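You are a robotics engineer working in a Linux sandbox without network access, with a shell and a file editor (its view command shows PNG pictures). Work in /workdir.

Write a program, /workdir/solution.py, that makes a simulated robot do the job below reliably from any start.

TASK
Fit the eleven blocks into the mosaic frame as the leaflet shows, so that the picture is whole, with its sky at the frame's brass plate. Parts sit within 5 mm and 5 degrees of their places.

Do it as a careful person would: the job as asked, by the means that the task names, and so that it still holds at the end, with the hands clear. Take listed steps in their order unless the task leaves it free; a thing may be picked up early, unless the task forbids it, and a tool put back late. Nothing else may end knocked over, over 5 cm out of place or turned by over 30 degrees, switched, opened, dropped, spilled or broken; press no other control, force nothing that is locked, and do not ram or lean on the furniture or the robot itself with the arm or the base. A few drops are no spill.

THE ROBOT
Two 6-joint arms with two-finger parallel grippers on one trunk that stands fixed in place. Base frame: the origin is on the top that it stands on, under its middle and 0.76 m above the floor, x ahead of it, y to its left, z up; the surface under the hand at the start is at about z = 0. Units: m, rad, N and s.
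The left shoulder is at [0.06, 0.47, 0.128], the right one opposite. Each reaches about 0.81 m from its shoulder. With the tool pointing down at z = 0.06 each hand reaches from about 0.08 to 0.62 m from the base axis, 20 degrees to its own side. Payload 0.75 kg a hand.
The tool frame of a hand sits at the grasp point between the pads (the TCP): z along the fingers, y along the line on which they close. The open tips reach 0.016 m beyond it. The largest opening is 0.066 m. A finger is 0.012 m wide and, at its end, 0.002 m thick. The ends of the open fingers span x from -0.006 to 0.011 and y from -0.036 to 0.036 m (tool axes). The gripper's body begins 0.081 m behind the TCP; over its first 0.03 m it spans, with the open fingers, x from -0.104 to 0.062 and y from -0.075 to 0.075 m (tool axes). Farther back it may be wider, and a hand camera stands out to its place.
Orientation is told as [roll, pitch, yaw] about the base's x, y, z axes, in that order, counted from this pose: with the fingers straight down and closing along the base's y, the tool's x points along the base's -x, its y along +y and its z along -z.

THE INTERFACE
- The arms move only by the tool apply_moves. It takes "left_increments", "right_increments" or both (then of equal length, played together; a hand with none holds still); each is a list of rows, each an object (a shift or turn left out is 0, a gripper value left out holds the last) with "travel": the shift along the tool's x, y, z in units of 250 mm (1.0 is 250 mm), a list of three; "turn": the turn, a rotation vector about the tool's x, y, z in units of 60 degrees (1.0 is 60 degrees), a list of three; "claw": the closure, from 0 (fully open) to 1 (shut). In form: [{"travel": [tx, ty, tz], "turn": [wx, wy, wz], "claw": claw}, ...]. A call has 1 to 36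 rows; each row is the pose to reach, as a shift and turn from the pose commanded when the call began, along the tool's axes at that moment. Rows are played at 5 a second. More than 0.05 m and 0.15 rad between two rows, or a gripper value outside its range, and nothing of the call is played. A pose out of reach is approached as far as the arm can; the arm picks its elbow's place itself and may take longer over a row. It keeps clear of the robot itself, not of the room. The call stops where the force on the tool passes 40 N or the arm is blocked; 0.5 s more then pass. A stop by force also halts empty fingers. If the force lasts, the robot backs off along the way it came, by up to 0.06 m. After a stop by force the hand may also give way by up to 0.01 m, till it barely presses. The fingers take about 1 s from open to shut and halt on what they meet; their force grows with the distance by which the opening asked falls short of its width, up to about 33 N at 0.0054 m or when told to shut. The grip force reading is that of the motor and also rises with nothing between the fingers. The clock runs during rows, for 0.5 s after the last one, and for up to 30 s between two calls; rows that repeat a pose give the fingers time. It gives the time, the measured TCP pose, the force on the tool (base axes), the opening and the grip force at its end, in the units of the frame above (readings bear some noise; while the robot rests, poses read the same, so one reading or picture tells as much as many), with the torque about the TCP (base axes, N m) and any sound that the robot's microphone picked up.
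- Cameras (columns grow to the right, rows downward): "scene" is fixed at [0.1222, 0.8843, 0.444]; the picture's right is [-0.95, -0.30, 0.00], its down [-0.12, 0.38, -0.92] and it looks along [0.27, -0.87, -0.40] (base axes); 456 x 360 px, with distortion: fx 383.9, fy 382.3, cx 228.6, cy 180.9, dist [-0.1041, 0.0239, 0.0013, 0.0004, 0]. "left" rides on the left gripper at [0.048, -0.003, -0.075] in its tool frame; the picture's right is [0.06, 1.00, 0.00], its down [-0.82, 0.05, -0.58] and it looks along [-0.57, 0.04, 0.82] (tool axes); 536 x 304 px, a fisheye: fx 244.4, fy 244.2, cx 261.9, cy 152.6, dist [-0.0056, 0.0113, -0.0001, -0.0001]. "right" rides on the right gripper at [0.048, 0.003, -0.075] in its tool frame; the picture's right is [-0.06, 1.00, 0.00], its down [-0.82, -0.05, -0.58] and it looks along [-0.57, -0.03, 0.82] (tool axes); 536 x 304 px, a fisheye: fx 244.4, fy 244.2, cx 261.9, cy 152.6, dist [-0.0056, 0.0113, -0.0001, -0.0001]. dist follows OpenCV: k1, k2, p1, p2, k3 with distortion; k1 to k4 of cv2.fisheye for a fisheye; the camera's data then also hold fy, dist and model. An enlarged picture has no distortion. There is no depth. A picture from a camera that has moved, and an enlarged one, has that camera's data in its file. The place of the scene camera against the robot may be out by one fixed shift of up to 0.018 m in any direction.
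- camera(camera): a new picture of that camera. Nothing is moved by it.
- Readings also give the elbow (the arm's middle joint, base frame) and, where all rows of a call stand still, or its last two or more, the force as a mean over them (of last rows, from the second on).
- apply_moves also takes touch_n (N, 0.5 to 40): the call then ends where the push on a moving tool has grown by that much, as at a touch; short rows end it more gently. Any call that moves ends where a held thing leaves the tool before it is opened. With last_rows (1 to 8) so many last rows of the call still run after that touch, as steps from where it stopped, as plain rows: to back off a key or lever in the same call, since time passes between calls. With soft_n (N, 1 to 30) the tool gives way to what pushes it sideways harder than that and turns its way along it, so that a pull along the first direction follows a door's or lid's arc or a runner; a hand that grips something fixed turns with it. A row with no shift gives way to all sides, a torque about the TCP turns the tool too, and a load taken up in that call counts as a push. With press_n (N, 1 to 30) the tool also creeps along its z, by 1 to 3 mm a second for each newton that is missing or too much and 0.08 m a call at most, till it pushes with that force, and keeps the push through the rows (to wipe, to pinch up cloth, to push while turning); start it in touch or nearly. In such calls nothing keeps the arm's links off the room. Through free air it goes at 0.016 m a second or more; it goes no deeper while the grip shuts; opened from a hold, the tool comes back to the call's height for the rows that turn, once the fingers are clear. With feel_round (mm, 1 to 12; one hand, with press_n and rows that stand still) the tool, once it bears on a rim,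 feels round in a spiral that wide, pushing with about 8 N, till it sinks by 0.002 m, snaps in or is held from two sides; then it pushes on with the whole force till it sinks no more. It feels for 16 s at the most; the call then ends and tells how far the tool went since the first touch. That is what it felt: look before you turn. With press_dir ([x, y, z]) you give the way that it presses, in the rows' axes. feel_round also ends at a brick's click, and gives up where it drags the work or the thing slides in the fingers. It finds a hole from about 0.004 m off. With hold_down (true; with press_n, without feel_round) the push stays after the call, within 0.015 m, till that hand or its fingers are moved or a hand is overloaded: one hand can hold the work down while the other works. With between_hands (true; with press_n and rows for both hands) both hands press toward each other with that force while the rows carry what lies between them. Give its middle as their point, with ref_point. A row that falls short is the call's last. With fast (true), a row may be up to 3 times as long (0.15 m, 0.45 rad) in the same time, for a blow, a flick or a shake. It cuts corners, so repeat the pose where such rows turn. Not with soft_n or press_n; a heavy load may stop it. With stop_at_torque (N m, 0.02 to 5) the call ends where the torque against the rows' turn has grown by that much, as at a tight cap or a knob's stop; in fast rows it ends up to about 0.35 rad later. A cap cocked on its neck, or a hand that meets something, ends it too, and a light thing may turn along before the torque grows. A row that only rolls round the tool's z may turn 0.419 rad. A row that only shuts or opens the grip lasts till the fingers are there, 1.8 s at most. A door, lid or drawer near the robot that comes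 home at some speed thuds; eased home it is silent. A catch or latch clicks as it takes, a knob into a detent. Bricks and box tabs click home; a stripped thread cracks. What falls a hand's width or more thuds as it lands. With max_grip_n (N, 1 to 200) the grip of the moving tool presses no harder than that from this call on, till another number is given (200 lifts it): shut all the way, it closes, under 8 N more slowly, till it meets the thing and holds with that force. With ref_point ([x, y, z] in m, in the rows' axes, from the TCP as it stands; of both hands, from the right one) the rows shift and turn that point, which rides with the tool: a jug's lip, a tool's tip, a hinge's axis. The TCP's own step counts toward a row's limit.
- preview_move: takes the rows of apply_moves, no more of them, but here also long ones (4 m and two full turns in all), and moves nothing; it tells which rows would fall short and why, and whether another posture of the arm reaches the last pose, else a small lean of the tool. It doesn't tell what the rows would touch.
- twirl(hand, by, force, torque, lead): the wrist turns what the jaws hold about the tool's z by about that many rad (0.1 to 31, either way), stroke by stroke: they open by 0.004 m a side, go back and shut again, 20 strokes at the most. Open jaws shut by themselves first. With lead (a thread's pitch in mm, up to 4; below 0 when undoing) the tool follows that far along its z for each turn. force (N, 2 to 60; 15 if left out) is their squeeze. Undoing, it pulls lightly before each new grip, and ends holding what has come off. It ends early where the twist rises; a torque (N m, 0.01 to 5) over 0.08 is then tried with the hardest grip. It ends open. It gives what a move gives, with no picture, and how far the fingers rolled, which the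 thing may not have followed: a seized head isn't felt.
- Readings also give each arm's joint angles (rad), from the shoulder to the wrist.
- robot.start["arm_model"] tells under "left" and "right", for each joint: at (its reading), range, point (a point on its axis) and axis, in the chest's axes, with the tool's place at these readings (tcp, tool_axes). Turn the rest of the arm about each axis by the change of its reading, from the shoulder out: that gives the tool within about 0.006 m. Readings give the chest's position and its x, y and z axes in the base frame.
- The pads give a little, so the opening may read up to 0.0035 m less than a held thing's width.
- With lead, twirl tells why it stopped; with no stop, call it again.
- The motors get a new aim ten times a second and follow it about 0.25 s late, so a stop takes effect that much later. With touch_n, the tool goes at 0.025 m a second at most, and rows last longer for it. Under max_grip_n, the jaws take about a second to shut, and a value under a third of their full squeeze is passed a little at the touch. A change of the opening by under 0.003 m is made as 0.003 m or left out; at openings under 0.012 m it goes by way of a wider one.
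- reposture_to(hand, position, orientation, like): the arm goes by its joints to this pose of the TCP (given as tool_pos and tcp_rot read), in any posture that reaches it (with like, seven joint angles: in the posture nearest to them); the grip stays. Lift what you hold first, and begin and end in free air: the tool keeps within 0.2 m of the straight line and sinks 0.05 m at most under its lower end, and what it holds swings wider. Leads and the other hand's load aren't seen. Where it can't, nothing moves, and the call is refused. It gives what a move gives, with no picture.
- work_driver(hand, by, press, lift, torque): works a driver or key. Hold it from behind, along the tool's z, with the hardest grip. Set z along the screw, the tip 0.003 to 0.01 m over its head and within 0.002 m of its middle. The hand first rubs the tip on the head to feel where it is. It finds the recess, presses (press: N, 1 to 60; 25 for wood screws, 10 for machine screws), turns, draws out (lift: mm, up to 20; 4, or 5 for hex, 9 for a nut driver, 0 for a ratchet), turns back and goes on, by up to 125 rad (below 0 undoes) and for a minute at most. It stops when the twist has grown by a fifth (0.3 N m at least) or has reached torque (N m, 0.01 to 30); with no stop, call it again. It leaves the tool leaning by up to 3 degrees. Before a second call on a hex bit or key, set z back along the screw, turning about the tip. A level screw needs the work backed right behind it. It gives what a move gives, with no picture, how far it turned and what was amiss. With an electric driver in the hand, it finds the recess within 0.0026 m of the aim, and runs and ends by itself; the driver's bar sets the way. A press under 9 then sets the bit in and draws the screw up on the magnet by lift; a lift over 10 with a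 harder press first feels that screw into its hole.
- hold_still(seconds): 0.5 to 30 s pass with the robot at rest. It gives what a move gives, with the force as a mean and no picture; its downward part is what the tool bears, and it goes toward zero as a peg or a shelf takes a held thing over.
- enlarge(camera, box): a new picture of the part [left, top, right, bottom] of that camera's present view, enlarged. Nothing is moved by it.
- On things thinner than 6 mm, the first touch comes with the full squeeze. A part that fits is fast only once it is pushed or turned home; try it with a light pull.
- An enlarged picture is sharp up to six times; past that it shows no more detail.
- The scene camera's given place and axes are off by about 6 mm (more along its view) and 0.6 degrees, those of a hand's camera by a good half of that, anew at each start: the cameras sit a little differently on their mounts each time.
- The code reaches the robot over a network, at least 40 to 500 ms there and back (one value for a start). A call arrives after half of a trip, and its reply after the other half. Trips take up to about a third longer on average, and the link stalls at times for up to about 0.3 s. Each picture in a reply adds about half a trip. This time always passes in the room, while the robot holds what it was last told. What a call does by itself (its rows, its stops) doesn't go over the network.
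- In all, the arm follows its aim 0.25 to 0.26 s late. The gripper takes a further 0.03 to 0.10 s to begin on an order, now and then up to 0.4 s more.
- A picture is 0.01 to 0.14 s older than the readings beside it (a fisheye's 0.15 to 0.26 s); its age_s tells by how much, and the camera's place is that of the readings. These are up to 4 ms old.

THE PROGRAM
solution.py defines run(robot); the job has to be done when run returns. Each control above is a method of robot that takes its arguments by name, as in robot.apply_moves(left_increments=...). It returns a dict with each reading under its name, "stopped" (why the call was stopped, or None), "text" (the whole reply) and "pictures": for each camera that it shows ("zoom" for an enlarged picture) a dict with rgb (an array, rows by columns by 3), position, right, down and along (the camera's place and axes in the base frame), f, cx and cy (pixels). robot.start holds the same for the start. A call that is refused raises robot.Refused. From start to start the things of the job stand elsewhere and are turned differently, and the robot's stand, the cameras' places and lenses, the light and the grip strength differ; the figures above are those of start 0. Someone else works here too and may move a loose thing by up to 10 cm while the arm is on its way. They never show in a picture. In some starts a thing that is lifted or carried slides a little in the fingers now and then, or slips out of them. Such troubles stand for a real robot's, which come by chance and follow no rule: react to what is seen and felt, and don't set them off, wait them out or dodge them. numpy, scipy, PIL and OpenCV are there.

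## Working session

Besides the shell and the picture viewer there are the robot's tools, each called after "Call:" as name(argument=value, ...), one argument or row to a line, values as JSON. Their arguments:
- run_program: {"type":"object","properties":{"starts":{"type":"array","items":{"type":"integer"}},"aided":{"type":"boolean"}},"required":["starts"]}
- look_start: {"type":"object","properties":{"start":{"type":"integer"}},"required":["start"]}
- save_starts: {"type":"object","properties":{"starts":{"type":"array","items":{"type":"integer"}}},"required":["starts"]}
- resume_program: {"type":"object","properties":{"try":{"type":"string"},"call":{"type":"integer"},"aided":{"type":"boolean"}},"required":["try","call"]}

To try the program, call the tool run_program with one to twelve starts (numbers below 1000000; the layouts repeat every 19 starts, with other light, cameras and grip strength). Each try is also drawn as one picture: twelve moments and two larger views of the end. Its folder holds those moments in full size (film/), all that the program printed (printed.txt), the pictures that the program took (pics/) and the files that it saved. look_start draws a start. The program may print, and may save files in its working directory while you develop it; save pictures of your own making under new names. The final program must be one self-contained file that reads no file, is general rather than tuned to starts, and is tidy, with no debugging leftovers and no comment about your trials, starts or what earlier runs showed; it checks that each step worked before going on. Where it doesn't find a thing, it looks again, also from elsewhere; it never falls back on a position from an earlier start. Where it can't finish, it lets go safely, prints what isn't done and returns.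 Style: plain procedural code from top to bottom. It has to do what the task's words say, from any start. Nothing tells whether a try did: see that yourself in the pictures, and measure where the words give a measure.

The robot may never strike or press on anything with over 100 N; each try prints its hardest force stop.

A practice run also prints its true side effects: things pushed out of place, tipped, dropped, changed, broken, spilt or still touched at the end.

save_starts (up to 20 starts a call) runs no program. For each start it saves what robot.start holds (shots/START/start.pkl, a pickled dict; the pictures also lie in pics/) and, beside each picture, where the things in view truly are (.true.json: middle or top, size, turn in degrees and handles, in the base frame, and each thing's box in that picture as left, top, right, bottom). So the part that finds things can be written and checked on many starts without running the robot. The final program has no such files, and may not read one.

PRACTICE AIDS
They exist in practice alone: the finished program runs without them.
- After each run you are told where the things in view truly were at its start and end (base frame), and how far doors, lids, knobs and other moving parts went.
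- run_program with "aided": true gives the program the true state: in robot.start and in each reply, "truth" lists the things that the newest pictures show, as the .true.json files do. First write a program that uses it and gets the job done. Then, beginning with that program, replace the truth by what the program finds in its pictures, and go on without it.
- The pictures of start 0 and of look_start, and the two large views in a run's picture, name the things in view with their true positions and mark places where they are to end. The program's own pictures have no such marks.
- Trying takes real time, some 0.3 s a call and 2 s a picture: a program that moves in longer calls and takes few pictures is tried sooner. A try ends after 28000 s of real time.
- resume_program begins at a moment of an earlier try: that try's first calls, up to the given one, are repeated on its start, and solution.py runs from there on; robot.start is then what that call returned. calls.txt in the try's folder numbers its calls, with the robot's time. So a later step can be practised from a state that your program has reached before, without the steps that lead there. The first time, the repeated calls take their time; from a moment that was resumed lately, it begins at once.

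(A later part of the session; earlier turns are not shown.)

Call:
run_program(
  starts=[400,419,438,444,450,451,452,440,437,442,445,455],
  aided=true,
)

```text
start 400: the program ran to its end; ended at 721 s after 508 calls; force stops 0; side effects: none; picture: runs/049_start400/film.png
truly, at the start (base frame, m): square mosaic block middle [0.279, -0.428, 0.015], turned 165.0 degrees; short mosaic block middle [0.365, -0.362, 0.019], turned -102.0 degrees; middling mosaic block middle [0.479, -0.317, 0.015], turned 0.0 degrees; corner mosaic block middle [0.267, -0.269, 0.019], turned -126.0 degrees; hook mosaic block middle [0.292, -0.185, 0.019], turned -89.0 degrees; tee mosaic block middle [0.419, 0.17, 0.019], turned 95.0 degrees; notched mosaic block middle [0.275, 0.28, 0.019], turned -67.0 degrees; thick mosaic block middle [0.431, -0.208, 0.019], turned 72.0 degrees; long mosaic block middle [0.269, 0.395, 0.019], turned 45.0 degrees; zigzag mosaic block middle [0.275, 0.176, 0.019], turned -65.0 degrees; boot mosaic block middle [0.408, 0.273, 0.019], turned 90.0 degrees; drying box door middle [0.501, -0.226, 0.127], turned to -0.0 degrees (shut 0.0, open 110.0); mosaic frame middle [0.35, 0.0, 0.021], turned -90.0 degrees; mosaic leaflet middle [0.555, 0.18, 0.143], turned -90.0 degrees; mosaic work board middle [0.35, 0.0, 0.008], turned -90.0 degrees; drying box knob middle [0.494, -0.404, 0.08], turned to -35.0 degrees (shut -35.0, open 35.0)
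truly, at the end (base frame, m): square mosaic block middle [0.408, 0.07, 0.031], turned -90.0 degrees; short mosaic block middle [0.408, 0.029, 0.031], turned -90.0 degrees; middling mosaic block middle [0.394, 0.0, 0.031], turned -90.0 degrees; corner mosaic block middle [0.408, -0.043, 0.031], turned -90.0 degrees; hook mosaic block middle [0.394, -0.071, 0.031], turned -90.0 degrees; tee mosaic block middle [0.338, 0.07, 0.031], turned -90.0 degrees; notched mosaic block middle [0.338, 0.043, 0.031], turned -90.0 degrees; thick mosaic block middle [0.338, -0.041, 0.031], turned -90.0 degrees; long mosaic block middle [0.283, 0.042, 0.031], turned -90.0 degrees; zigzag mosaic block middle [0.31, -0.013, 0.031], turned -90.0 degrees; boot mosaic block middle [0.31, -0.069, 0.031], turned -91.0 degrees; paint cup middle [0.42, 0.45, 0.03], turned -90.0 degrees; drying box plug middle [0.42, -0.598, 0.16], turned 180.0 degrees; drying box knob middle [0.494, -0.404, 0.08], turned to -35.0 degrees (shut -35.0, open 35.0); drying box door middle [0.501, -0.226, 0.127], turned to -0.0 degrees (shut 0.0, open 110.0); glue bowl middle [0.42, 0.565, 0.021], turned -90.0 degrees
truly, parts that move: drying box door turns from 0 (shut) to 110 (open) degrees: -0 at the start, -0 to -0 on the way, -0 at the end; drying box knob turns from -35 (shut) to 35 (open) degrees: -35 at the start, -35 to -35 on the way, -35 at the end
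The picture is whole.
508 END kBcPZmhLNTS worst 2.6 mm 0.6 deg

start 419: the program ran to its end; ended at 1053 s after 594 calls; force stops 0; side effects: none; picture: runs/049_start419/film.png
truly, at the start (base frame, m): square mosaic block middle [0.279, -0.428, 0.015], turned 165.0 degrees; short mosaic block middle [0.365, -0.362, 0.019], turned -102.0 degrees; middling mosaic block middle [0.479, -0.317, 0.015], turned 0.0 degrees; corner mosaic block middle [0.267, -0.269, 0.019], turned -126.0 degrees; hook mosaic block middle [0.292, -0.185, 0.019], turned -89.0 degrees; tee mosaic block middle [0.419, 0.17, 0.019], turned 95.0 degrees; notched mosaic block middle [0.275, 0.28, 0.019], turned -67.0 degrees; thick mosaic block middle [0.431, -0.208, 0.019], turned 72.0 degrees; long mosaic block middle [0.269, 0.395, 0.019], turned 45.0 degrees; zigzag mosaic block middle [0.275, 0.176, 0.019], turned -65.0 degrees; boot mosaic block middle [0.408, 0.273, 0.019], turned 90.0 degrees; mosaic frame middle [0.35, 0.0, 0.021], turned -90.0 degrees; drying box door middle [0.501, -0.226, 0.127], turned to -0.0 degrees (shut 0.0, open 110.0); mosaic work board middle [0.35, 0.0, 0.008], turned -90.0 degrees; mosaic leaflet middle [0.555, 0.18, 0.143], turned -90.0 degrees; press screw middle [0.72, 0.169, 0.203], turned to 0.0 degrees (shut 0.0, open 1620.0)
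truly, at the end (base frame, m): square mosaic block middle [0.408, 0.073, 0.031], turned -90.0 degrees; short mosaic block middle [0.408, 0.032, 0.031], turned -90.0 degrees; middling mosaic block middle [0.394, 0.003, 0.031], turned -91.0 degrees; corner mosaic block middle [0.408, -0.039, 0.031], turned -89.0 degrees; hook mosaic block middle [0.394, -0.069, 0.031], turned -90.0 degrees; tee mosaic block middle [0.339, 0.072, 0.031], turned -90.0 degrees; notched mosaic block middle [0.339, 0.045, 0.031], turned -90.0 degrees; thick mosaic block middle [0.339, -0.038, 0.031], turned -90.0 degrees; long mosaic block middle [0.283, 0.045, 0.031], turned -91.0 degrees; zigzag mosaic block middle [0.309, -0.011, 0.031], turned -90.0 degrees; boot mosaic block middle [0.311, -0.066, 0.031], turned -91.0 degrees; paint cup middle [0.42, 0.45, 0.03], turned -90.0 degrees; drying box plug middle [0.42, -0.598, 0.16], turned 180.0 degrees; drying box knob middle [0.494, -0.404, 0.08], turned to -35.0 degrees (shut -35.0, open 35.0); drying box door middle [0.501, -0.226, 0.127], turned to -0.0 degrees (shut 0.0, open 110.0); glue bowl middle [0.42, 0.565, 0.021], turned -90.0 degrees
truly, parts that move: drying box door turns from 0 (shut) to 110 (open) degrees: -0 at the start, -0 to -0 on the way, -0 at the end; press screw turns from 0 (shut) to 1620 (open) degrees: 0 at the start, 0 to 0 on the way, 0 at the end; drying box knob turns from -35 (shut) to 35 (open) degrees: -35 at the start, -35 to -35 on the way, -35 at the end
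112 SETBACK the short block lies differently than was thought
The picture is whole.
594 END kBcPZmhLNTS worst 2.1 mm 0.7 deg

start 438: the program ran to its end; ended at 726 s after 520 calls; force stops 0; side effects: none; picture: runs/049_start438/film.png
truly, at the start (base frame, m): square mosaic block middle [0.279, -0.428, 0.015], turned 165.0 degrees; short mosaic block middle [0.365, -0.362, 0.019], turned -102.0 degrees; middling mosaic block middle [0.479, -0.317, 0.015], turned 0.0 degrees; corner mosaic block middle [0.267, -0.269, 0.019], turned -126.0 degrees; hook mosaic block middle [0.292, -0.185, 0.019], turned -89.0 degrees; tee mosaic block middle [0.419, 0.17, 0.019], turned 95.0 degrees; notched mosaic block middle [0.275, 0.28, 0.019], turned -67.0 degrees; thick mosaic block middle [0.431, -0.208, 0.019], turned 72.0 degrees; long mosaic block middle [0.269, 0.395, 0.019], turned 45.0 degrees; zigzag mosaic block middle [0.275, 0.176, 0.019], turned -65.0 degrees; boot mosaic block middle [0.408, 0.273, 0.019], turned 90.0 degrees; drying box door middle [0.501, -0.226, 0.127], turned to -0.0 degrees (shut 0.0, open 110.0); mosaic frame middle [0.35, 0.0, 0.021], turned -90.0 degrees; mosaic work board middle [0.35, 0.0, 0.008], turned -90.0 degrees; mosaic leaflet middle [0.555, 0.18, 0.143], turned -90.0 degrees; drying box knob middle [0.494, -0.404, 0.08], turned to -35.0 degrees (shut -35.0, open 35.0)
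truly, at the end (base frame, m): square mosaic block middle [0.411, 0.077, 0.031], turned -90.0 degrees; short mosaic block middle [0.411, 0.035, 0.031], turned -90.0 degrees; middling mosaic block middle [0.397, 0.006, 0.031], turned -91.0 degrees; corner mosaic block middle [0.411, -0.037, 0.031], turned -90.0 degrees; hook mosaic block middle [0.397, -0.065, 0.031], turned -90.0 degrees; tee mosaic block middle [0.342, 0.076, 0.031], turned -90.0 degrees; notched mosaic block middle [0.342, 0.049, 0.031], turned -90.0 degrees; thick mosaic block middle [0.341, -0.035, 0.031], turned -91.0 degrees; long mosaic block middle [0.286, 0.049, 0.031], turned -90.0 degrees; zigzag mosaic block middle [0.313, -0.007, 0.031], turned -90.0 degrees; boot mosaic block middle [0.312, -0.062, 0.031], turned -90.0 degrees; paint cup middle [0.42, 0.45, 0.03], turned -90.0 degrees; drying box plug middle [0.42, -0.598, 0.16], turned 180.0 degrees; drying box knob middle [0.494, -0.404, 0.08], turned to -35.0 degrees (shut -35.0, open 35.0); drying box door middle [0.501, -0.226, 0.127], turned to -0.0 degrees (shut 0.0, open 110.0); glue bowl middle [0.42, 0.565, 0.021], turned -90.0 degrees
truly, parts that move: drying box door turns from 0 (shut) to 110 (open) degrees: -0 at the start, -0 to -0 on the way, -0 at the end; drying box knob turns from -35 (shut) to 35 (open) degrees: -35 at the start, -35 to -35 on the way, -35 at the end
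The picture is whole.
520 END kBcPZmhLNTS worst 2.9 mm 1.3 deg

start 444: the program ran to its end; ended at 1354 s after 727 calls; force stops 0; side effects: none; picture: runs/049_start444/film.png
truly, at the start (base frame, m): square mosaic block middle [0.266, -0.366, 0.019], turned -178.0 degrees; short mosaic block middle [0.398, -0.416, 0.015], turned 60.0 degrees; middling mosaic block middle [0.467, -0.276, 0.019], turned 178.0 degrees; corner mosaic block middle [0.247, -0.271, 0.019], turned -157.0 degrees; hook mosaic block middle [0.292, -0.185, 0.019], turned -89.0 degrees; tee mosaic block middle [0.425, 0.177, 0.019], turned -170.0 degrees; notched mosaic block middle [0.292, 0.273, 0.019], turned -88.0 degrees; thick mosaic block middle [0.408, -0.185, 0.019], turned 91.0 degrees; long mosaic block middle [0.324, 0.418, 0.017], turned 83.0 degrees; zigzag mosaic block middle [0.292, 0.185, 0.019], turned -92.0 degrees; boot mosaic block middle [0.417, 0.353, 0.019], turned 72.0 degrees; drying box door middle [0.501, -0.226, 0.127], turned to 0.0 degrees (shut 0.0, open 110.0); mosaic frame middle [0.35, 0.0, 0.021], turned -90.0 degrees; mosaic leaflet middle [0.555, 0.18, 0.143], turned -90.0 degrees; mosaic work board middle [0.35, 0.0, 0.008], turned -90.0 degrees; paint cup middle [0.42, 0.45, 0.03], turned -90.0 degrees
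truly, at the end (base frame, m): square mosaic block middle [0.408, 0.073, 0.031], turned -90.0 degrees; short mosaic block middle [0.408, 0.031, 0.031], turned -90.0 degrees; middling mosaic block middle [0.394, 0.003, 0.031], turned -90.0 degrees; corner mosaic block middle [0.408, -0.04, 0.031], turned -90.0 degrees; hook mosaic block middle [0.394, -0.068, 0.031], turned -90.0 degrees; tee mosaic block middle [0.338, 0.072, 0.031], turned -90.0 degrees; notched mosaic block middle [0.338, 0.045, 0.031], turned -90.0 degrees; thick mosaic block middle [0.338, -0.038, 0.031], turned -90.0 degrees; long mosaic block middle [0.282, 0.045, 0.031], turned -91.0 degrees; zigzag mosaic block middle [0.309, -0.011, 0.031], turned -90.0 degrees; boot mosaic block middle [0.309, -0.067, 0.031], turned -90.0 degrees; paint cup middle [0.42, 0.45, 0.03], turned -90.0 degrees; drying box plug middle [0.42, -0.598, 0.16], turned 180.0 degrees; drying box knob middle [0.494, -0.404, 0.08], turned to -35.0 degrees (shut -35.0, open 35.0); drying box door middle [0.501, -0.226, 0.127], turned to -0.0 degrees (shut 0.0, open 110.0); glue bowl middle [0.42, 0.565, 0.021], turned -90.0 degrees
truly, parts that move: drying box door turns from 0 (shut) to 110 (open) degrees: 0 at the start, 0 to 0 on the way, -0 at the end; drying box knob turns from -35 (shut) to 35 (open) degrees: -35 at the start, -35 to -35 on the way, -35 at the end
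483 SETBACK the long block lies differently than was thought
Not done: the picture was not seen whole. Blocks not in place: none. Last trouble: the long block lies differently than was thought.
727 END BcPZmhLNTSk worst 2.4 mm 0.7 deg

start 450: the program ran to its end; ended at 1051 s after 566 calls; force stops 0; side effects: none; picture: runs/049_start450/film.png
truly, at the start (base frame, m): square mosaic block middle [0.28, -0.377, 0.019], turned -123.0 degrees; short mosaic block middle [0.397, -0.41, 0.017], turned 5.0 degrees; middling mosaic block middle [0.438, -0.276, 0.019], turned 4.0 degrees; corner mosaic block middle [0.135, -0.291, 0.01], turned 151.0 degrees; hook mosaic block middle [0.311, -0.205, 0.019], turned -158.0 degrees; tee mosaic block middle [0.396, 0.185, 0.019], turned -82.0 degrees; notched mosaic block middle [0.292, 0.273, 0.019], turned -88.0 degrees; thick mosaic block middle [0.408, -0.185, 0.019], turned 91.0 degrees; long mosaic block middle [0.327, 0.364, 0.019], turned -151.0 degrees; zigzag mosaic block middle [0.292, 0.185, 0.019], turned -92.0 degrees; boot mosaic block middle [0.408, 0.273, 0.019], turned 90.0 degrees; drying box door middle [0.501, -0.226, 0.127], turned to 0.0 degrees (shut 0.0, open 110.0); mosaic frame middle [0.35, 0.0, 0.021], turned -90.0 degrees; mosaic leaflet middle [0.555, 0.18, 0.143], turned -90.0 degrees; mosaic work board middle [0.35, 0.0, 0.008], turned -90.0 degrees; drying box knob middle [0.494, -0.404, 0.08], turned to -35.0 degrees (shut -35.0, open 35.0)
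truly, at the end (base frame, m): square mosaic block middle [0.409, 0.075, 0.031], turned -90.0 degrees; short mosaic block middle [0.409, 0.033, 0.031], turned -90.0 degrees; middling mosaic block middle [0.395, 0.004, 0.031], turned -91.0 degrees; corner mosaic block middle [0.409, -0.038, 0.031], turned -90.0 degrees; hook mosaic block middle [0.395, -0.067, 0.031], turned -90.0 degrees; tee mosaic block middle [0.339, 0.074, 0.031], turned -90.0 degrees; notched mosaic block middle [0.339, 0.047, 0.031], turned -90.0 degrees; thick mosaic block middle [0.34, -0.038, 0.031], turned -90.0 degrees; long mosaic block middle [0.284, 0.047, 0.031], turned -90.0 degrees; zigzag mosaic block middle [0.311, -0.009, 0.031], turned -90.0 degrees; boot mosaic block middle [0.31, -0.065, 0.031], turned -90.0 degrees; paint cup middle [0.42, 0.45, 0.03], turned -90.0 degrees; drying box plug middle [0.42, -0.598, 0.16], turned 180.0 degrees; drying box knob middle [0.494, -0.404, 0.08], turned to -35.0 degrees (shut -35.0, open 35.0); drying box door middle [0.501, -0.226, 0.127], turned to 0.0 degrees (shut 0.0, open 110.0); glue bowl middle [0.42, 0.565, 0.021], turned -90.0 degrees
truly, parts that move: drying box door turns from 0 (shut) to 110 (open) degrees: 0 at the start, 0 to 0 on the way, 0 at the end; drying box knob turns from -35 (shut) to 35 (open) degrees: -35 at the start, -35 to -35 on the way, -35 at the end
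128 SETBACK the short block lies differently than was thought
176 SETBACK the right arm was stopped: stopped in row 5 (right hand): the held thing left the tool; the commanded pose is now the measured one
451 SETBACK the zigzag block caught on the rim
The picture is whole.
566 END kBcPZmhNLTS worst 3.7 mm 0.5 deg

start 451: the program ran to its end; ended at 1221 s after 762 calls; force stops 0; side effects: none; picture: runs/049_start451/film.png
truly, at the start (base frame, m): square mosaic block middle [0.22, -0.425, 0.017], turned 45.0 degrees; short mosaic block middle [0.319, -0.427, 0.019], turned 46.0 degrees; middling mosaic block middle [0.472, -0.379, 0.019], turned -161.0 degrees; corner mosaic block middle [0.273, -0.33, 0.019], turned 33.0 degrees; hook mosaic block middle [0.292, -0.235, 0.019], turned -89.0 degrees; tee mosaic block middle [0.395, 0.129, 0.019], turned 61.0 degrees; notched mosaic block middle [0.305, 0.25, 0.019], turned -171.0 degrees; thick mosaic block middle [0.436, -0.238, 0.019], turned 103.0 degrees; long mosaic block middle [0.314, 0.345, 0.019], turned 166.0 degrees; zigzag mosaic block middle [0.283, 0.136, 0.019], turned -2.0 degrees; boot mosaic block middle [0.408, 0.223, 0.019], turned 90.0 degrees; drying box door middle [0.501, -0.276, 0.127], turned to -0.0 degrees (shut 0.0, open 110.0); mosaic frame middle [0.35, -0.05, 0.021], turned -90.0 degrees; mosaic leaflet middle [0.555, 0.13, 0.143], turned -90.0 degrees; mosaic work board middle [0.35, -0.05, 0.008], turned -90.0 degrees; drying box knob middle [0.494, -0.454, 0.08], turned to -35.0 degrees (shut -35.0, open 35.0)
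truly, at the end (base frame, m): square mosaic block middle [0.408, 0.022, 0.031], turned -90.0 degrees; short mosaic block middle [0.408, -0.019, 0.031], turned -90.0 degrees; middling mosaic block middle [0.394, -0.047, 0.031], turned -90.0 degrees; corner mosaic block middle [0.408, -0.088, 0.031], turned -90.0 degrees; hook mosaic block middle [0.394, -0.115, 0.031], turned -90.0 degrees; tee mosaic block middle [0.338, 0.022, 0.031], turned -90.0 degrees; notched mosaic block middle [0.339, -0.006, 0.031], turned -90.0 degrees; thick mosaic block middle [0.339, -0.088, 0.031], turned -90.0 degrees; long mosaic block middle [0.282, -0.006, 0.031], turned -90.0 degrees; zigzag mosaic block middle [0.31, -0.061, 0.031], turned -90.0 degrees; boot mosaic block middle [0.309, -0.116, 0.031], turned -90.0 degrees; paint cup middle [0.42, 0.4, 0.03], turned -90.0 degrees; drying box knob middle [0.494, -0.454, 0.08], turned to -35.0 degrees (shut -35.0, open 35.0); drying box door middle [0.501, -0.276, 0.127], turned to -0.0 degrees (shut 0.0, open 110.0); glue bowl middle [0.42, 0.515, 0.021], turned -90.0 degrees; drying box plug middle [0.42, -0.648, 0.16], turned 180.0 degrees
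truly, parts that move: drying box door turns from 0 (shut) to 110 (open) degrees: -0 at the start, -0 to -0 on the way, -0 at the end; drying box knob turns from -35 (shut) to 35 (open) degrees: -35 at the start, -35 to -35 on the way, -35 at the end
55 SETBACK the right arm was stopped: stopped in row 4 (right hand): the held thing left the tool; the commanded pose is now the measured one
56 SETBACK the right arm was stopped: stopped in row 3 (right hand): the held thing left the tool; the commanded pose is now the measured one
The picture is whole.
762 END BkPcZmhLNTS worst 3.9 mm 0.8 deg

start 452: the program ran to its end; ended at 887 s after 592 calls; force stops 0; side effects: none; picture: runs/049_start452/film.png
truly, at the start (base frame, m): square mosaic block middle [0.242, -0.541, 0.01], turned 180.0 degrees; short mosaic block middle [0.467, -0.431, 0.019], turned -88.0 degrees; middling mosaic block middle [0.408, -0.37, 0.019], turned 92.0 degrees; corner mosaic block middle [0.246, -0.396, 0.019], turned -112.0 degrees; hook mosaic block middle [0.292, -0.285, 0.019], turned -89.0 degrees; tee mosaic block middle [0.408, 0.085, 0.019], turned 89.0 degrees; notched mosaic block middle [0.292, 0.173, 0.019], turned -88.0 degrees; thick mosaic block middle [0.408, -0.285, 0.019], turned 91.0 degrees; long mosaic block middle [0.296, 0.272, 0.019], turned 81.0 degrees; zigzag mosaic block middle [0.271, 0.07, 0.019], turned 118.0 degrees; boot mosaic block middle [0.408, 0.173, 0.019], turned 90.0 degrees; drying box door middle [0.501, -0.326, 0.127], turned to -0.0 degrees (shut 0.0, open 110.0); mosaic leaflet middle [0.555, 0.08, 0.143], turned -90.0 degrees; drying box knob middle [0.494, -0.504, 0.08], turned to -35.0 degrees (shut -35.0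, open 35.0); mosaic frame middle [0.35, -0.1, 0.021], turned -90.0 degrees; mosaic work board middle [0.35, -0.1, 0.008], turned -90.0 degrees
truly, at the end (base frame, m): square mosaic block middle [0.409, -0.027, 0.031], turned -90.0 degrees; short mosaic block middle [0.409, -0.068, 0.031], turned -90.0 degrees; middling mosaic block middle [0.394, -0.096, 0.031], turned -91.0 degrees; corner mosaic block middle [0.409, -0.14, 0.031], turned -90.0 degrees; hook mosaic block middle [0.395, -0.168, 0.031], turned -90.0 degrees; tee mosaic block middle [0.339, -0.027, 0.031], turned -90.0 degrees; notched mosaic block middle [0.339, -0.054, 0.031], turned -90.0 degrees; thick mosaic block middle [0.339, -0.137, 0.031], turned -90.0 degrees; long mosaic block middle [0.282, -0.055, 0.031], turned -90.0 degrees; zigzag mosaic block middle [0.311, -0.11, 0.031], turned -90.0 degrees; boot mosaic block middle [0.311, -0.166, 0.031], turned -89.0 degrees; drying box door middle [0.501, -0.326, 0.127], turned to -0.0 degrees (shut 0.0, open 110.0); paint cup middle [0.42, 0.35, 0.03], turned -90.0 degrees; glue bowl middle [0.42, 0.465, 0.021], turned -90.0 degrees; drying box knob middle [0.494, -0.504, 0.08], turned to -35.0 degrees (shut -35.0, open 35.0); bead jar lid middle [0.57, 0.36, 0.087], turned -90.0 degrees
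truly, parts that move: drying box door turns from 0 (shut) to 110 (open) degrees: -0 at the start, -0 to -0 on the way, -0 at the end; drying box knob turns from -35 (shut) to 35 (open) degrees: -35 at the start, -35 to -35 on the way, -35 at the end
55 SETBACK the fingers missed the short block
95 SETBACK the short block is not where it was
117 SETBACK the fingers missed the short block
343 SETBACK the right arm was stopped: stopped in row 5 (right hand): the held thing left the tool; the commanded pose is now the measured one
The picture is whole.
592 END kBcPZmhLNST worst 1.4 mm 1.8 deg

start 440: the program ran to its end; ended at 1127 s after 589 calls; force stops 0; side effects: none; picture: runs/049_start440/film.png
truly, at the start (base frame, m): square mosaic block middle [0.248, -0.389, 0.019], turned -141.0 degrees; short mosaic block middle [0.401, -0.366, 0.019], turned 142.0 degrees; middling mosaic block middle [0.408, -0.27, 0.019], turned 92.0 degrees; corner mosaic block middle [0.213, -0.285, 0.015], turned 176.0 degrees; hook mosaic block middle [0.272, -0.192, 0.019], turned 31.0 degrees; tee mosaic block middle [0.439, 0.179, 0.019], turned -1.0 degrees; notched mosaic block middle [0.292, 0.273, 0.019], turned -88.0 degrees; thick mosaic block middle [0.466, -0.178, 0.019], turned -178.0 degrees; long mosaic block middle [0.299, 0.402, 0.019], turned -30.0 degrees; zigzag mosaic block middle [0.292, 0.185, 0.019], turned -92.0 degrees; boot mosaic block middle [0.408, 0.273, 0.019], turned 90.0 degrees; mosaic frame middle [0.35, 0.0, 0.021], turned -90.0 degrees; drying box door middle [0.501, -0.226, 0.127], turned to -0.0 degrees (shut 0.0, open 110.0); mosaic work board middle [0.35, 0.0, 0.008], turned -90.0 degrees; mosaic leaflet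 middle [0.555, 0.18, 0.143], turned -90.0 degrees; drying box knob middle [0.494, -0.404, 0.08], turned to -35.0 degrees (shut -35.0, open 35.0)
truly, at the end (base frame, m): square mosaic block middle [0.408, 0.073, 0.031], turned -90.0 degrees; short mosaic block middle [0.408, 0.032, 0.031], turned -90.0 degrees; middling mosaic block middle [0.394, 0.003, 0.031], turned -90.0 degrees; corner mosaic block middle [0.408, -0.039, 0.031], turned -90.0 degrees; hook mosaic block middle [0.394, -0.068, 0.031], turned -90.0 degrees; tee mosaic block middle [0.339, 0.073, 0.031], turned -90.0 degrees; notched mosaic block middle [0.339, 0.045, 0.031], turned -90.0 degrees; thick mosaic block middle [0.339, -0.038, 0.031], turned -90.0 degrees; long mosaic block middle [0.283, 0.045, 0.031], turned -90.0 degrees; zigzag mosaic block middle [0.31, -0.01, 0.031], turned -90.0 degrees; boot mosaic block middle [0.311, -0.066, 0.031], turned -90.0 degrees; paint cup middle [0.42, 0.45, 0.03], turned -90.0 degrees; drying box plug middle [0.42, -0.598, 0.16], turned 180.0 degrees; drying box knob middle [0.494, -0.404, 0.08], turned to -35.0 degrees (shut -35.0, open 35.0); drying box door middle [0.501, -0.226, 0.127], turned to -0.0 degrees (shut 0.0, open 110.0); glue bowl middle [0.42, 0.565, 0.021], turned -90.0 degrees
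truly, parts that move: drying box door turns from 0 (shut) to 110 (open) degrees: -0 at the start, -0 to -0 on the way, -0 at the end; drying box knob turns from -35 (shut) to 35 (open) degrees: -35 at the start, -35 to -35 on the way, -35 at the end; press plate slides from 0 (shut) to 14 (open) mm: -0 at the start, -0 to -0 on the way, -0 at the end
226 SETBACK the corner block is not where it was
The picture is whole.
589 END kBcPZmhNLTS worst 2.7 mm 0.8 deg

start 437: the program ran to its end; ended at 870 s after 538 calls; force stops 0; side effects: none; picture: runs/049_start437/film.png
truly, at the start (base frame, m): square mosaic block middle [0.257, -0.454, 0.01], turned -144.0 degrees; short mosaic block middle [0.407, -0.367, 0.019], turned -175.0 degrees; middling mosaic block middle [0.408, -0.27, 0.019], turned 92.0 degrees; corner mosaic block middle [0.209, -0.289, 0.015], turned -18.0 degrees; hook mosaic block middle [0.311, -0.197, 0.019], turned -89.0 degrees; tee mosaic block middle [0.408, 0.185, 0.019], turned 89.0 degrees; notched mosaic block middle [0.292, 0.273, 0.019], turned -88.0 degrees; thick mosaic block middle [0.408, -0.185, 0.019], turned 91.0 degrees; long mosaic block middle [0.303, 0.411, 0.018], turned 78.0 degrees; zigzag mosaic block middle [0.292, 0.185, 0.019], turned -92.0 degrees; boot mosaic block middle [0.408, 0.273, 0.019], turned 90.0 degrees; mosaic frame middle [0.35, 0.0, 0.021], turned -90.0 degrees; mosaic work board middle [0.35, 0.0, 0.008], turned -90.0 degrees; mosaic leaflet middle [0.555, 0.18, 0.143], turned -90.0 degrees; drying box door middle [0.501, -0.226, 0.127], turned to 0.0 degrees (shut 0.0, open 110.0); paint cup middle [0.42, 0.45, 0.03], turned -90.0 degrees
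truly, at the end (base frame, m): square mosaic block middle [0.409, 0.073, 0.031], turned -90.0 degrees; short mosaic block middle [0.409, 0.032, 0.031], turned -90.0 degrees; middling mosaic block middle [0.395, 0.002, 0.031], turned -90.0 degrees; corner mosaic block middle [0.409, -0.04, 0.031], turned -90.0 degrees; hook mosaic block middle [0.395, -0.069, 0.031], turned -90.0 degrees; tee mosaic block middle [0.339, 0.072, 0.031], turned -90.0 degrees; notched mosaic block middle [0.339, 0.045, 0.031], turned -90.0 degrees; thick mosaic block middle [0.339, -0.039, 0.031], turned -91.0 degrees; long mosaic block middle [0.283, 0.045, 0.031], turned -91.0 degrees; zigzag mosaic block middle [0.31, -0.011, 0.031], turned -91.0 degrees; boot mosaic block middle [0.31, -0.066, 0.031], turned -91.0 degrees; drying box plug middle [0.42, -0.598, 0.16], turned 180.0 degrees; paint cup middle [0.42, 0.45, 0.03], turned -90.0 degrees; drying box knob middle [0.494, -0.404, 0.08], turned to -35.0 degrees (shut -35.0, open 35.0); drying box door middle [0.501, -0.226, 0.127], turned to 0.0 degrees (shut 0.0, open 110.0); glue bowl middle [0.42, 0.565, 0.021], turned -90.0 degrees
truly, parts that move: drying box door turns from 0 (shut) to 110 (open) degrees: 0 at the start, 0 to 0 on the way, 0 at the end; drying box knob turns from -35 (shut) to 35 (open) degrees: -35 at the start, -35 to -35 on the way, -35 at the end
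279 SETBACK the hook block caught on the rim
The picture is whole.
538 END kBcPZmhLNTS worst 2.3 mm 0.7 deg

start 442: the program ran to its end; ended at 949 s after 569 calls; force stops 0; side effects: none; picture: runs/049_start442/film.png
truly, at the start (base frame, m): square mosaic block middle [0.218, -0.477, 0.01], turned -150.0 degrees; short mosaic block middle [0.426, -0.41, 0.017], turned 15.0 degrees; middling mosaic block middle [0.408, -0.27, 0.019], turned 92.0 degrees; corner mosaic block middle [0.127, -0.247, 0.01], turned 148.0 degrees; hook mosaic block middle [0.292, -0.185, 0.019], turned -89.0 degrees; tee mosaic block middle [0.408, 0.185, 0.019], turned 89.0 degrees; notched mosaic block middle [0.292, 0.273, 0.019], turned -88.0 degrees; thick mosaic block middle [0.408, -0.185, 0.019], turned 91.0 degrees; long mosaic block middle [0.294, 0.381, 0.019], turned -59.0 degrees; zigzag mosaic block middle [0.292, 0.185, 0.019], turned -92.0 degrees; boot mosaic block middle [0.408, 0.273, 0.019], turned 90.0 degrees; mosaic leaflet middle [0.555, 0.18, 0.143], turned -90.0 degrees; drying box door middle [0.501, -0.226, 0.127], turned to 0.0 degrees (shut 0.0, open 110.0); mosaic frame middle [0.35, 0.0, 0.021], turned -90.0 degrees; mosaic work board middle [0.35, 0.0, 0.008], turned -90.0 degrees; paint cup middle [0.42, 0.45, 0.03], turned -90.0 degrees
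truly, at the end (base frame, m): square mosaic block middle [0.409, 0.074, 0.031], turned -90.0 degrees; short mosaic block middle [0.41, 0.033, 0.031], turned -90.0 degrees; middling mosaic block middle [0.395, 0.004, 0.031], turned -90.0 degrees; corner mosaic block middle [0.41, -0.04, 0.031], turned -89.0 degrees; hook mosaic block middle [0.396, -0.067, 0.031], turned -90.0 degrees; tee mosaic block middle [0.34, 0.073, 0.031], turned -90.0 degrees; notched mosaic block middle [0.34, 0.046, 0.031], turned -90.0 degrees; thick mosaic block middle [0.34, -0.037, 0.031], turned -90.0 degrees; long mosaic block middle [0.285, 0.046, 0.031], turned -90.0 degrees; zigzag mosaic block middle [0.312, -0.009, 0.031], turned -90.0 degrees; boot mosaic block middle [0.312, -0.065, 0.031], turned -90.0 degrees; paint cup middle [0.42, 0.45, 0.03], turned -90.0 degrees; drying box plug middle [0.42, -0.598, 0.16], turned 180.0 degrees; drying box knob middle [0.494, -0.404, 0.08], turned to -35.0 degrees (shut -35.0, open 35.0); drying box door middle [0.501, -0.226, 0.127], turned to 0.0 degrees (shut 0.0, open 110.0); glue bowl middle [0.42, 0.565, 0.021], turned -90.0 degrees
truly, parts that move: drying box door turns from 0 (shut) to 110 (open) degrees: 0 at the start, 0 to 0 on the way, 0 at the end; drying box knob turns from -35 (shut) to 35 (open) degrees: -35 at the start, -35 to -35 on the way, -35 at the end
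The picture is whole.
569 END kBcPZmhLNTS worst 2.1 mm 0.8 deg

start 445: the program ran to its end; ended at 738 s after 485 calls; force stops 0; side effects: none; picture: runs/049_start445/film.png
truly, at the start (base frame, m): square mosaic block middle [0.239, -0.463, 0.017], turned 147.0 degrees; short mosaic block middle [0.387, -0.437, 0.019], turned 156.0 degrees; middling mosaic block middle [0.358, -0.32, 0.019], turned 92.0 degrees; corner mosaic block middle [0.197, -0.318, 0.019], turned 139.0 degrees; hook mosaic block middle [0.242, -0.235, 0.019], turned -89.0 degrees; tee mosaic block middle [0.358, 0.135, 0.019], turned 89.0 degrees; notched mosaic block middle [0.223, 0.234, 0.019], turned 16.0 degrees; thick mosaic block middle [0.358, -0.235, 0.019], turned 91.0 degrees; long mosaic block middle [0.269, 0.375, 0.016], turned 84.0 degrees; zigzag mosaic block middle [0.242, 0.135, 0.019], turned -92.0 degrees; boot mosaic block middle [0.363, 0.271, 0.019], turned 124.0 degrees; drying box door middle [0.451, -0.276, 0.127], turned to 0.0 degrees (shut 0.0, open 110.0); mosaic leaflet middle [0.505, 0.13, 0.143], turned -90.0 degrees; mosaic frame middle [0.3, -0.05, 0.021], turned -90.0 degrees; mosaic work board middle [0.3, -0.05, 0.008], turned -90.0 degrees; drying box knob middle [0.444, -0.454, 0.08], turned to -35.0 degrees (shut -35.0, open 35.0)
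truly, at the end (base frame, m): square mosaic block middle [0.359, 0.025, 0.031], turned -90.0 degrees; short mosaic block middle [0.359, -0.017, 0.031], turned -90.0 degrees; middling mosaic block middle [0.345, -0.044, 0.031], turned -90.0 degrees; corner mosaic block middle [0.359, -0.088, 0.031], turned -90.0 degrees; hook mosaic block middle [0.345, -0.117, 0.031], turned -90.0 degrees; tee mosaic block middle [0.29, 0.025, 0.031], turned -90.0 degrees; notched mosaic block middle [0.29, -0.003, 0.031], turned -90.0 degrees; thick mosaic block middle [0.29, -0.086, 0.031], turned -90.0 degrees; long mosaic block middle [0.235, -0.003, 0.031], turned -90.0 degrees; zigzag mosaic block middle [0.262, -0.059, 0.031], turned -90.0 degrees; boot mosaic block middle [0.262, -0.115, 0.031], turned -91.0 degrees; paint cup middle [0.37, 0.4, 0.03], turned -90.0 degrees; drying box knob middle [0.444, -0.454, 0.08], turned to -35.0 degrees (shut -35.0, open 35.0); drying box door middle [0.451, -0.276, 0.127], turned to 0.0 degrees (shut 0.0, open 110.0); glue bowl middle [0.37, 0.515, 0.021], turned -90.0 degrees; bead jar lid middle [0.52, 0.41, 0.087], turned -90.0 degrees
truly, parts that move: drying box door turns from 0 (shut) to 110 (open) degrees: 0 at the start, 0 to 0 on the way, 0 at the end; drying box knob turns from -35 (shut) to 35 (open) degrees: -35 at the start, -35 to -35 on the way, -35 at the end
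442 SETBACK the left arm was stopped: stopped in row 5 (left hand): the held thing left the tool; the commanded pose is now the measured one
The picture is whole.
485 END kBcPZmhLNTS worst 2.5 mm 1.0 deg

start 455: the program ran to its end; ended at 744 s after 478 calls; force stops 0; side effects: none; picture: runs/049_start455/film.png
truly, at the start (base frame, m): square mosaic block middle [0.274, -0.57, 0.01], turned 35.0 degrees; short mosaic block middle [0.42, -0.487, 0.019], turned -115.0 degrees; middling mosaic block middle [0.408, -0.37, 0.019], turned 92.0 degrees; corner mosaic block middle [0.213, -0.447, 0.015], turned -83.0 degrees; hook mosaic block middle [0.292, -0.285, 0.019], turned -89.0 degrees; tee mosaic block middle [0.408, 0.085, 0.019], turned 89.0 degrees; notched mosaic block middle [0.292, 0.173, 0.019], turned -88.0 degrees; thick mosaic block middle [0.408, -0.285, 0.019], turned 91.0 degrees; long mosaic block middle [0.343, 0.256, 0.019], turned -174.0 degrees; zigzag mosaic block middle [0.292, 0.085, 0.019], turned -92.0 degrees; boot mosaic block middle [0.408, 0.173, 0.019], turned 90.0 degrees; mosaic frame middle [0.35, -0.1, 0.021], turned -90.0 degrees; mosaic work board middle [0.35, -0.1, 0.008], turned -90.0 degrees; mosaic leaflet middle [0.555, 0.08, 0.143], turned -90.0 degrees; drying box door middle [0.501, -0.326, 0.127], turned to 0.0 degrees (shut 0.0, open 110.0); paint cup middle [0.42, 0.35, 0.03], turned -90.0 degrees
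truly, at the end (base frame, m): square mosaic block middle [0.408, -0.027, 0.031], turned -90.0 degrees; short mosaic block middle [0.409, -0.069, 0.031], turned -90.0 degrees; middling mosaic block middle [0.394, -0.098, 0.031], turned -91.0 degrees; corner mosaic block middle [0.409, -0.141, 0.031], turned -90.0 degrees; hook mosaic block middle [0.395, -0.169, 0.031], turned -90.0 degrees; tee mosaic block middle [0.339, -0.028, 0.031], turned -90.0 degrees; notched mosaic block middle [0.339, -0.055, 0.031], turned -90.0 degrees; thick mosaic block middle [0.339, -0.139, 0.031], turned -90.0 degrees; long mosaic block middle [0.284, -0.055, 0.031], turned -90.0 degrees; zigzag mosaic block middle [0.311, -0.111, 0.031], turned -90.0 degrees; boot mosaic block middle [0.311, -0.166, 0.031], turned -91.0 degrees; paint cup middle [0.42, 0.35, 0.03], turned -90.0 degrees; drying box door middle [0.501, -0.326, 0.127], turned to 0.0 degrees (shut 0.0, open 110.0); glue bowl middle [0.42, 0.465, 0.021], turned -90.0 degrees; drying box knob middle [0.494, -0.504, 0.08], turned to -35.0 degrees (shut -35.0, open 35.0); bead jar lid middle [0.57, 0.36, 0.087], turned -90.0 degrees
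truly, parts that move: drying box door turns from 0 (shut) to 110 (open) degrees: 0 at the start, 0 to 0 on the way, 0 at the end; drying box knob turns from -35 (shut) to 35 (open) degrees: -35 at the start, -35 to -35 on the way, -35 at the end
441 SETBACK the boot block lies differently than was thought
The picture is whole.
478 END kBcPZmhNLTS worst 1.8 mm 0.9 deg
```

```bash
cd /workdir; awk '$1>=560' runs/049_start444/say.txt | grep -v inch | grep -E "inspect k|SEAT k|frame|SETB|plan|stroke" | cut -c1-170 | head -40; echo; grep -E "SETB|plan|stroke|between" runs/049_start451/say.txt | cut -c1-130; grep -c inspect runs/049_start4*/say.txt
```

```text
563 948s    frame 0.69 0.71 0.98 0.28 [0.4 0.6 0.3 2.5 1.8 1.1] moved [1.5 -1.4 0.5 0.3 -1.0 -3.4]
563 948s   inspect k 0.78 off [-2.6 -1.3 2.5] yaw -0.6 tilt 0.0/0
563 948s SEAT k [0.3 -0.6 2.5 -0.1 -0.6 -10.3] [2.5]
566 957s    frame 0.73 0.86 0.35 [0.4 0.8 0.3 2.9 1.8 1.5] moved [-0.4 -0.4 0.4 -5.2 -1.7 0.6]
568 960s    frame 0.75 0.6 0.42 [0.4 0.7 0.3 2.6 1.9 1.4] moved [-0.0 0.4 0.3 0.6 2.5 -0.4]
571 968s    frame 0.70 0.74 0.35 [0.4 0.7 0.3 2.6 1.8 1.6] moved [-0.1 -1.0 0.9 -2.1 -5.4 -7.5]
571 968s   inspect k 0.79 off [-4.0 -1.4 3.5] yaw -0.9 tilt 0.1/0
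571 968s SEAT k [0.4 -2.0 3.5 0.1 -0.9 -15.3] [3.5]
574 977s    frame 0.67 0.67 0.68 0.56 0.31 [0.6 1.1 0.3 4.3 2.8 2.1] moved [-2.1 0.0 0.3 -6.7 0.2 3.2]
574 977s SEAT k [0.4 -2.0 3.5 0.1 -0.9 -15.3] [3.5]
577 986s    frame 0.72 0.97 0.24 [0.6 0.6 0.3 2.1 2.3 2.0] moved [-0.8 -1.5 0.1 1.7 -9.4 0.7]
577 986s   inspect k 0.76 off [-4.1 -1.4 3.2] yaw -0.2 tilt 0.0/0
577 986s SEAT k [0.3 -2.1 3.2 -0.0 -0.1 -4.1] [3.2]
579 989s    frame 0.70 0.73 0.35 [0.4 0.7 0.3 2.6 1.9 1.7] moved [-0.1 0.1 0.5 0.0 -0.1 0.9]
579 989s   inspect k 0.8 off [-4.6 -0.7 4.0] yaw -0.6 tilt 0.0/0
579 989s SEAT k [-0.3 -2.6 4.0 0.3 -0.6 -10.9] [4.1]
582 997s    frame 0.69 0.68 0.68 0.61 0.31 [0.6 1.0 0.4 3.8 2.8 2.1] moved [-1.5 0.4 0.3 -7.3 4.3 4.6]
582 997s SEAT k [-0.3 -2.6 4.0 0.3 -0.6 -10.9] [4.1]
585 1007s    frame 0.71 0.95 0.24 [0.6 0.6 0.3 2.2 2.4 2.0] moved [-0.9 -1.0 0.3 0.9 -8.6 1.1]
585 1007s   inspect k 0.77 off [-4.3 -1.3 3.4] yaw -0.2 tilt 0.0/0
585 1007s SEAT k [0.3 -2.3 3.4 -0.1 -0.3 -3.2] [3.4]
587 1009s    frame 0.70 0.71 0.83 0.32 [0.4 0.7 0.3 2.5 1.8 1.3] moved [2.1 0.2 0.3 0.5 5.2 -0.6]
587 1009s   inspect k 0.8 off [-3.1 -0.9 2.9] yaw -0.6 tilt 0.0/0
587 1009s SEAT k [-0.1 -1.1 2.9 -0.2 -0.5 -10.4] [2.9]
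590 1018s    frame 0.69 0.69 0.69 0.57 0.32 [0.6 1.1 0.4 4.2 2.9 1.9] moved [-1.4 0.6 0.4 -7.6 3.8 5.9]
592 1022s    frame 0.73 0.51 0.44 [0.4 0.8 0.4 2.6 1.8 2.0] moved [-0.1 -0.2 0.1 1.8 -2.8 -1.1]
595 1030s    frame 0.68 0.68 0.69 0.72 0.3 [0.5 0.8 0.3 2.9 2.3 1.6] moved [-1.2 -0.5 0.8 -0.3 -10.3 2.9]
595 1030s   inspect k 0.79 off [-5.2 -0.4 4.4] yaw -0.5 tilt 0.0/0
595 1030s SEAT k [-0.6 -3.2 4.4 0.4 -0.7 -9.5] [4.4]
598 1039s    frame 0.68 0.68 0.68 0.61 0.29 [0.6 1.1 0.4 4.0 2.8 2.1] moved [-1.3 1.6 -0.2 -13.4 6.7 3.5]
598 1039s SEAT k [-0.6 -3.2 4.4 0.4 -0.7 -9.5] [4.4]
601 1048s    frame 0.70 0.70 0.82 0.24 [0.6 0.6 0.3 2.3 2.5 2.1] moved [-0.9 -0.6 0.5 -0.5 -8.7 0.6]
601 1048s   inspect k 0.76 off [-4.8 -1.0 3.7] yaw -0.2 tilt 0.0/0
601 1048s SEAT k [-0.0 -2.8 3.7 -0.2 -0.4 -3.5] [3.8]
601 1048s stroke k right cost 0.0 spot [14.0 14.0 0.0] shift [-1.2 4.0 -1.9] axis [ 0.  0. -1.] x [-0.77 -0.64  0.  ]
603 1052s    frame 0.67 0.68 0.95 0.2 [0.8 0.7 0.5 4.9 3.8 2.7] moved [0.3 -0.9 0.9 -8.9 -5.9 -5.8]
613 1068s    frame 0.73 0.8 0.16 [0.7 0.7 0.5 4.2 3.5 2.5] moved [0.7 0.4 -1.6 4.2 2.1 1.5]
613 1068s SEAT k [0.6 0.0 1.2 0.2 -0.1 -2.2] [1.2]
613 1068s SEAT k [0.6 0.0 1.2 0.2 -0.1 -2.2] [1.2]
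615 1071s    frame 0.69 0.69 0.69 0.72 0.32 [0.5 0.8 0.3 2.9 2.1 1.8] moved [-1.5 0.4 1.1 5.9 2.2 6.1]

42 106s plan m right cost 3.37 at [-3.3 -9.4 -5.2] width 0.027 yaw -52 pitch 41 closing [0.8  0.58 0.1 ] open [55.3] draw 0.04 roo
55 151s SETBACK the right arm was stopped: stopped in row 4 (right hand): the held thing left the tool; the commanded pose is now 
56 153s SETBACK the right arm was stopped: stopped in row 3 (right hand): the held thing left the tool; the commanded pose is now 
62 165s plan m right cost 2.93 at [-0.0 -21.0 -5.0] width 0.027 yaw -93 pitch 40 closing [ 0.99 -0.   -0.16] open [34.5] draw 0.04
92 234s plan S right cost 0.72 at [0.0 0.0 -6.5] width 0.055 yaw 0 pitch 28 closing [0. 1. 0.] open [66.0] draw 0 room [36.8 5.5] 
126 277s plan h right cost 0.29 at [0.0 0.0 -7.5] width 0.055 yaw 0 pitch 15 closing [0. 1. 0.] open [66.0] draw 0 room [28.0 5.5]
158 317s plan m right cost 0.42 at [-0.0 -21.0 -8.5] width 0.027 yaw -90 pitch 0 closing [ 1. -0.  0.] open [42.0] draw 0 room [18
193 361s plan c right cost 0.34 at [-14.0 0.0 -8.5] width 0.055 yaw 0 pitch 0 closing [0. 1. 0.] open [66.0] draw 0 room [88.8 5.5
226 400s plan T left cost 0.42 at [14.0 -0.0 -8.5] width 0.027 yaw 180 pitch 0 closing [-0. -1.  0.] open [42.0] draw 0 room [13.1
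264 448s plan k right cost 0.62 at [14.0 -21.0 -8.5] width 0.027 yaw -90 pitch 0 closing [ 1. -0.  0.] open [42.0] draw 0 room [12
300 491s   between [-2.5] [0.7]
300 491s plan P right cost 0.96 at [-0.0 -7.0 -7.5] width 0.055 yaw 90 pitch 15 closing [-1.  0.  0.] open [66.0] draw 0 room [9.9
332 528s   between [-0.4] [-1.3]
332 528s stroke m right cost 0.0 spot [0.0 -28.0 0.0] shift [0.0 -9.3 0.0] axis [ 0.  0. -1.] x [-1.  0.  0.]
344 544s   between [-1.1] [-0.1]
344 544s stroke m right cost 0.0 spot [0.0 -28.0 0.0] shift [0.0 -8.1 0.0] axis [ 0.  0. -1.] x [-1.  0.  0.]
355 560s plan N left cost 1.53 at [14.0 -0.0 -7.5] width 0.027 yaw 90 pitch -15 closing [-1.  0.  0.] open [42.0] draw 0 room [48.
391 603s   between [-1.4] [1.6]
391 603s plan Z right cost 1.61 at [14.0 -35.0 -7.5] width 0.027 yaw -90 pitch 15 closing [ 1. -0.  0.] open [42.0] draw 0 room [9
431 655s plan L left cost 1.15 at [0.0 -0.0 -8.5] width 0.027 yaw 180 pitch 0 closing [-0. -1.  0.] open [42.0] draw 0 room [48.5 
470 703s plan B left cost 4.14 at [14.0 -0.0 -8.5] width 0.027 yaw 90 pitch 0 closing [-1.  0.  0.] open [42.0] draw 0 room [16.7 
494 738s plan B left cost 2.47 at [-14.0 -28.0 -7.5] width 0.027 yaw 180 pitch 15 closing [-0. -1.  0.] open [42.0] draw 0 room [1
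532 797s stroke k right cost 0.0 spot [14.0 14.0 0.0] shift [-1.3 3.8 -2.2] axis [ 0.  0. -1.] x [-0.77 -0.64  0.  ]
552 833s stroke k right cost 0.0 spot [14.0 14.0 0.0] shift [-1.3 3.3 -2.3] axis [ 0.  0. -1.] x [-0.77 -0.64  0.  ]
571 868s stroke k right cost 0.0 spot [14.0 14.0 0.0] shift [-1.6 3.0 -2.2] axis [ 0.  0. -1.] x [-0.77 -0.64  0.  ]
590 904s stroke k right cost 0.0 spot [14.0 14.0 0.0] shift [-1.5 2.5 -2.2] axis [ 0.  0. -1.] x [-0.77 -0.64  0.  ]
610 940s stroke k right cost 0.0 spot [14.0 14.0 0.0] shift [-1.4 2.2 -2.2] axis [ 0.  0. -1.] x [-0.77 -0.64  0.  ]
629 975s stroke k right cost 0.0 spot [14.0 14.0 0.0] shift [-1.4 1.7 -2.2] axis [ 0.  0. -1.] x [-0.77 -0.64  0.  ]
648 1011s stroke k right cost 0.0 spot [14.0 14.0 0.0] shift [-1.6 1.4 -2.2] axis [ 0.  0. -1.] x [-0.77 -0.64  0.  ]
668 1047s stroke k right cost 0.0 spot [14.0 14.0 0.0] shift [-1.4 1.1 -2.2] axis [ 0.  0. -1.] x [-0.77 -0.64  0.  ]
688 1083s stroke k right cost 0.0 spot [14.0 14.0 0.0] shift [-2.0 0.8 -2.0] axis [ 0.  0. -1.] x [-0.77 -0.64  0.  ]
707 1118s stroke k right cost 0.0 spot [14.0 14.0 0.0] shift [-2.1 0.6 -1.9] axis [ 0.  0. -1.] x [-0.77 -0.64  0.  ]
726 1153s stroke k right cost 0.0 spot [14.0 14.0 0.0] shift [-1.8 0.4 -2.0] axis [ 0.  0. -1.] x [-0.77 -0.64  0.  ]
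745 1188s stroke k right cost 0.0 spot [14.0 14.0 0.0] shift [-1.8 0.1 -2.1] axis [ 0.  0. -1.] x [-0.77 -0.64  0.  ]
runs/049_start400/say.txt:11
runs/049_start419/say.txt:14
runs/049_start437/say.txt:11
runs/049_start438/say.txt:11
runs/049_start440/say.txt:11
runs/049_start442/say.txt:11
runs/049_start444/say.txt:193
runs/049_start445/say.txt:13
runs/049_start450/say.txt:11
runs/049_start451/say.txt:155
runs/049_start452/say.txt:12
runs/049_start455/say.txt:11
```

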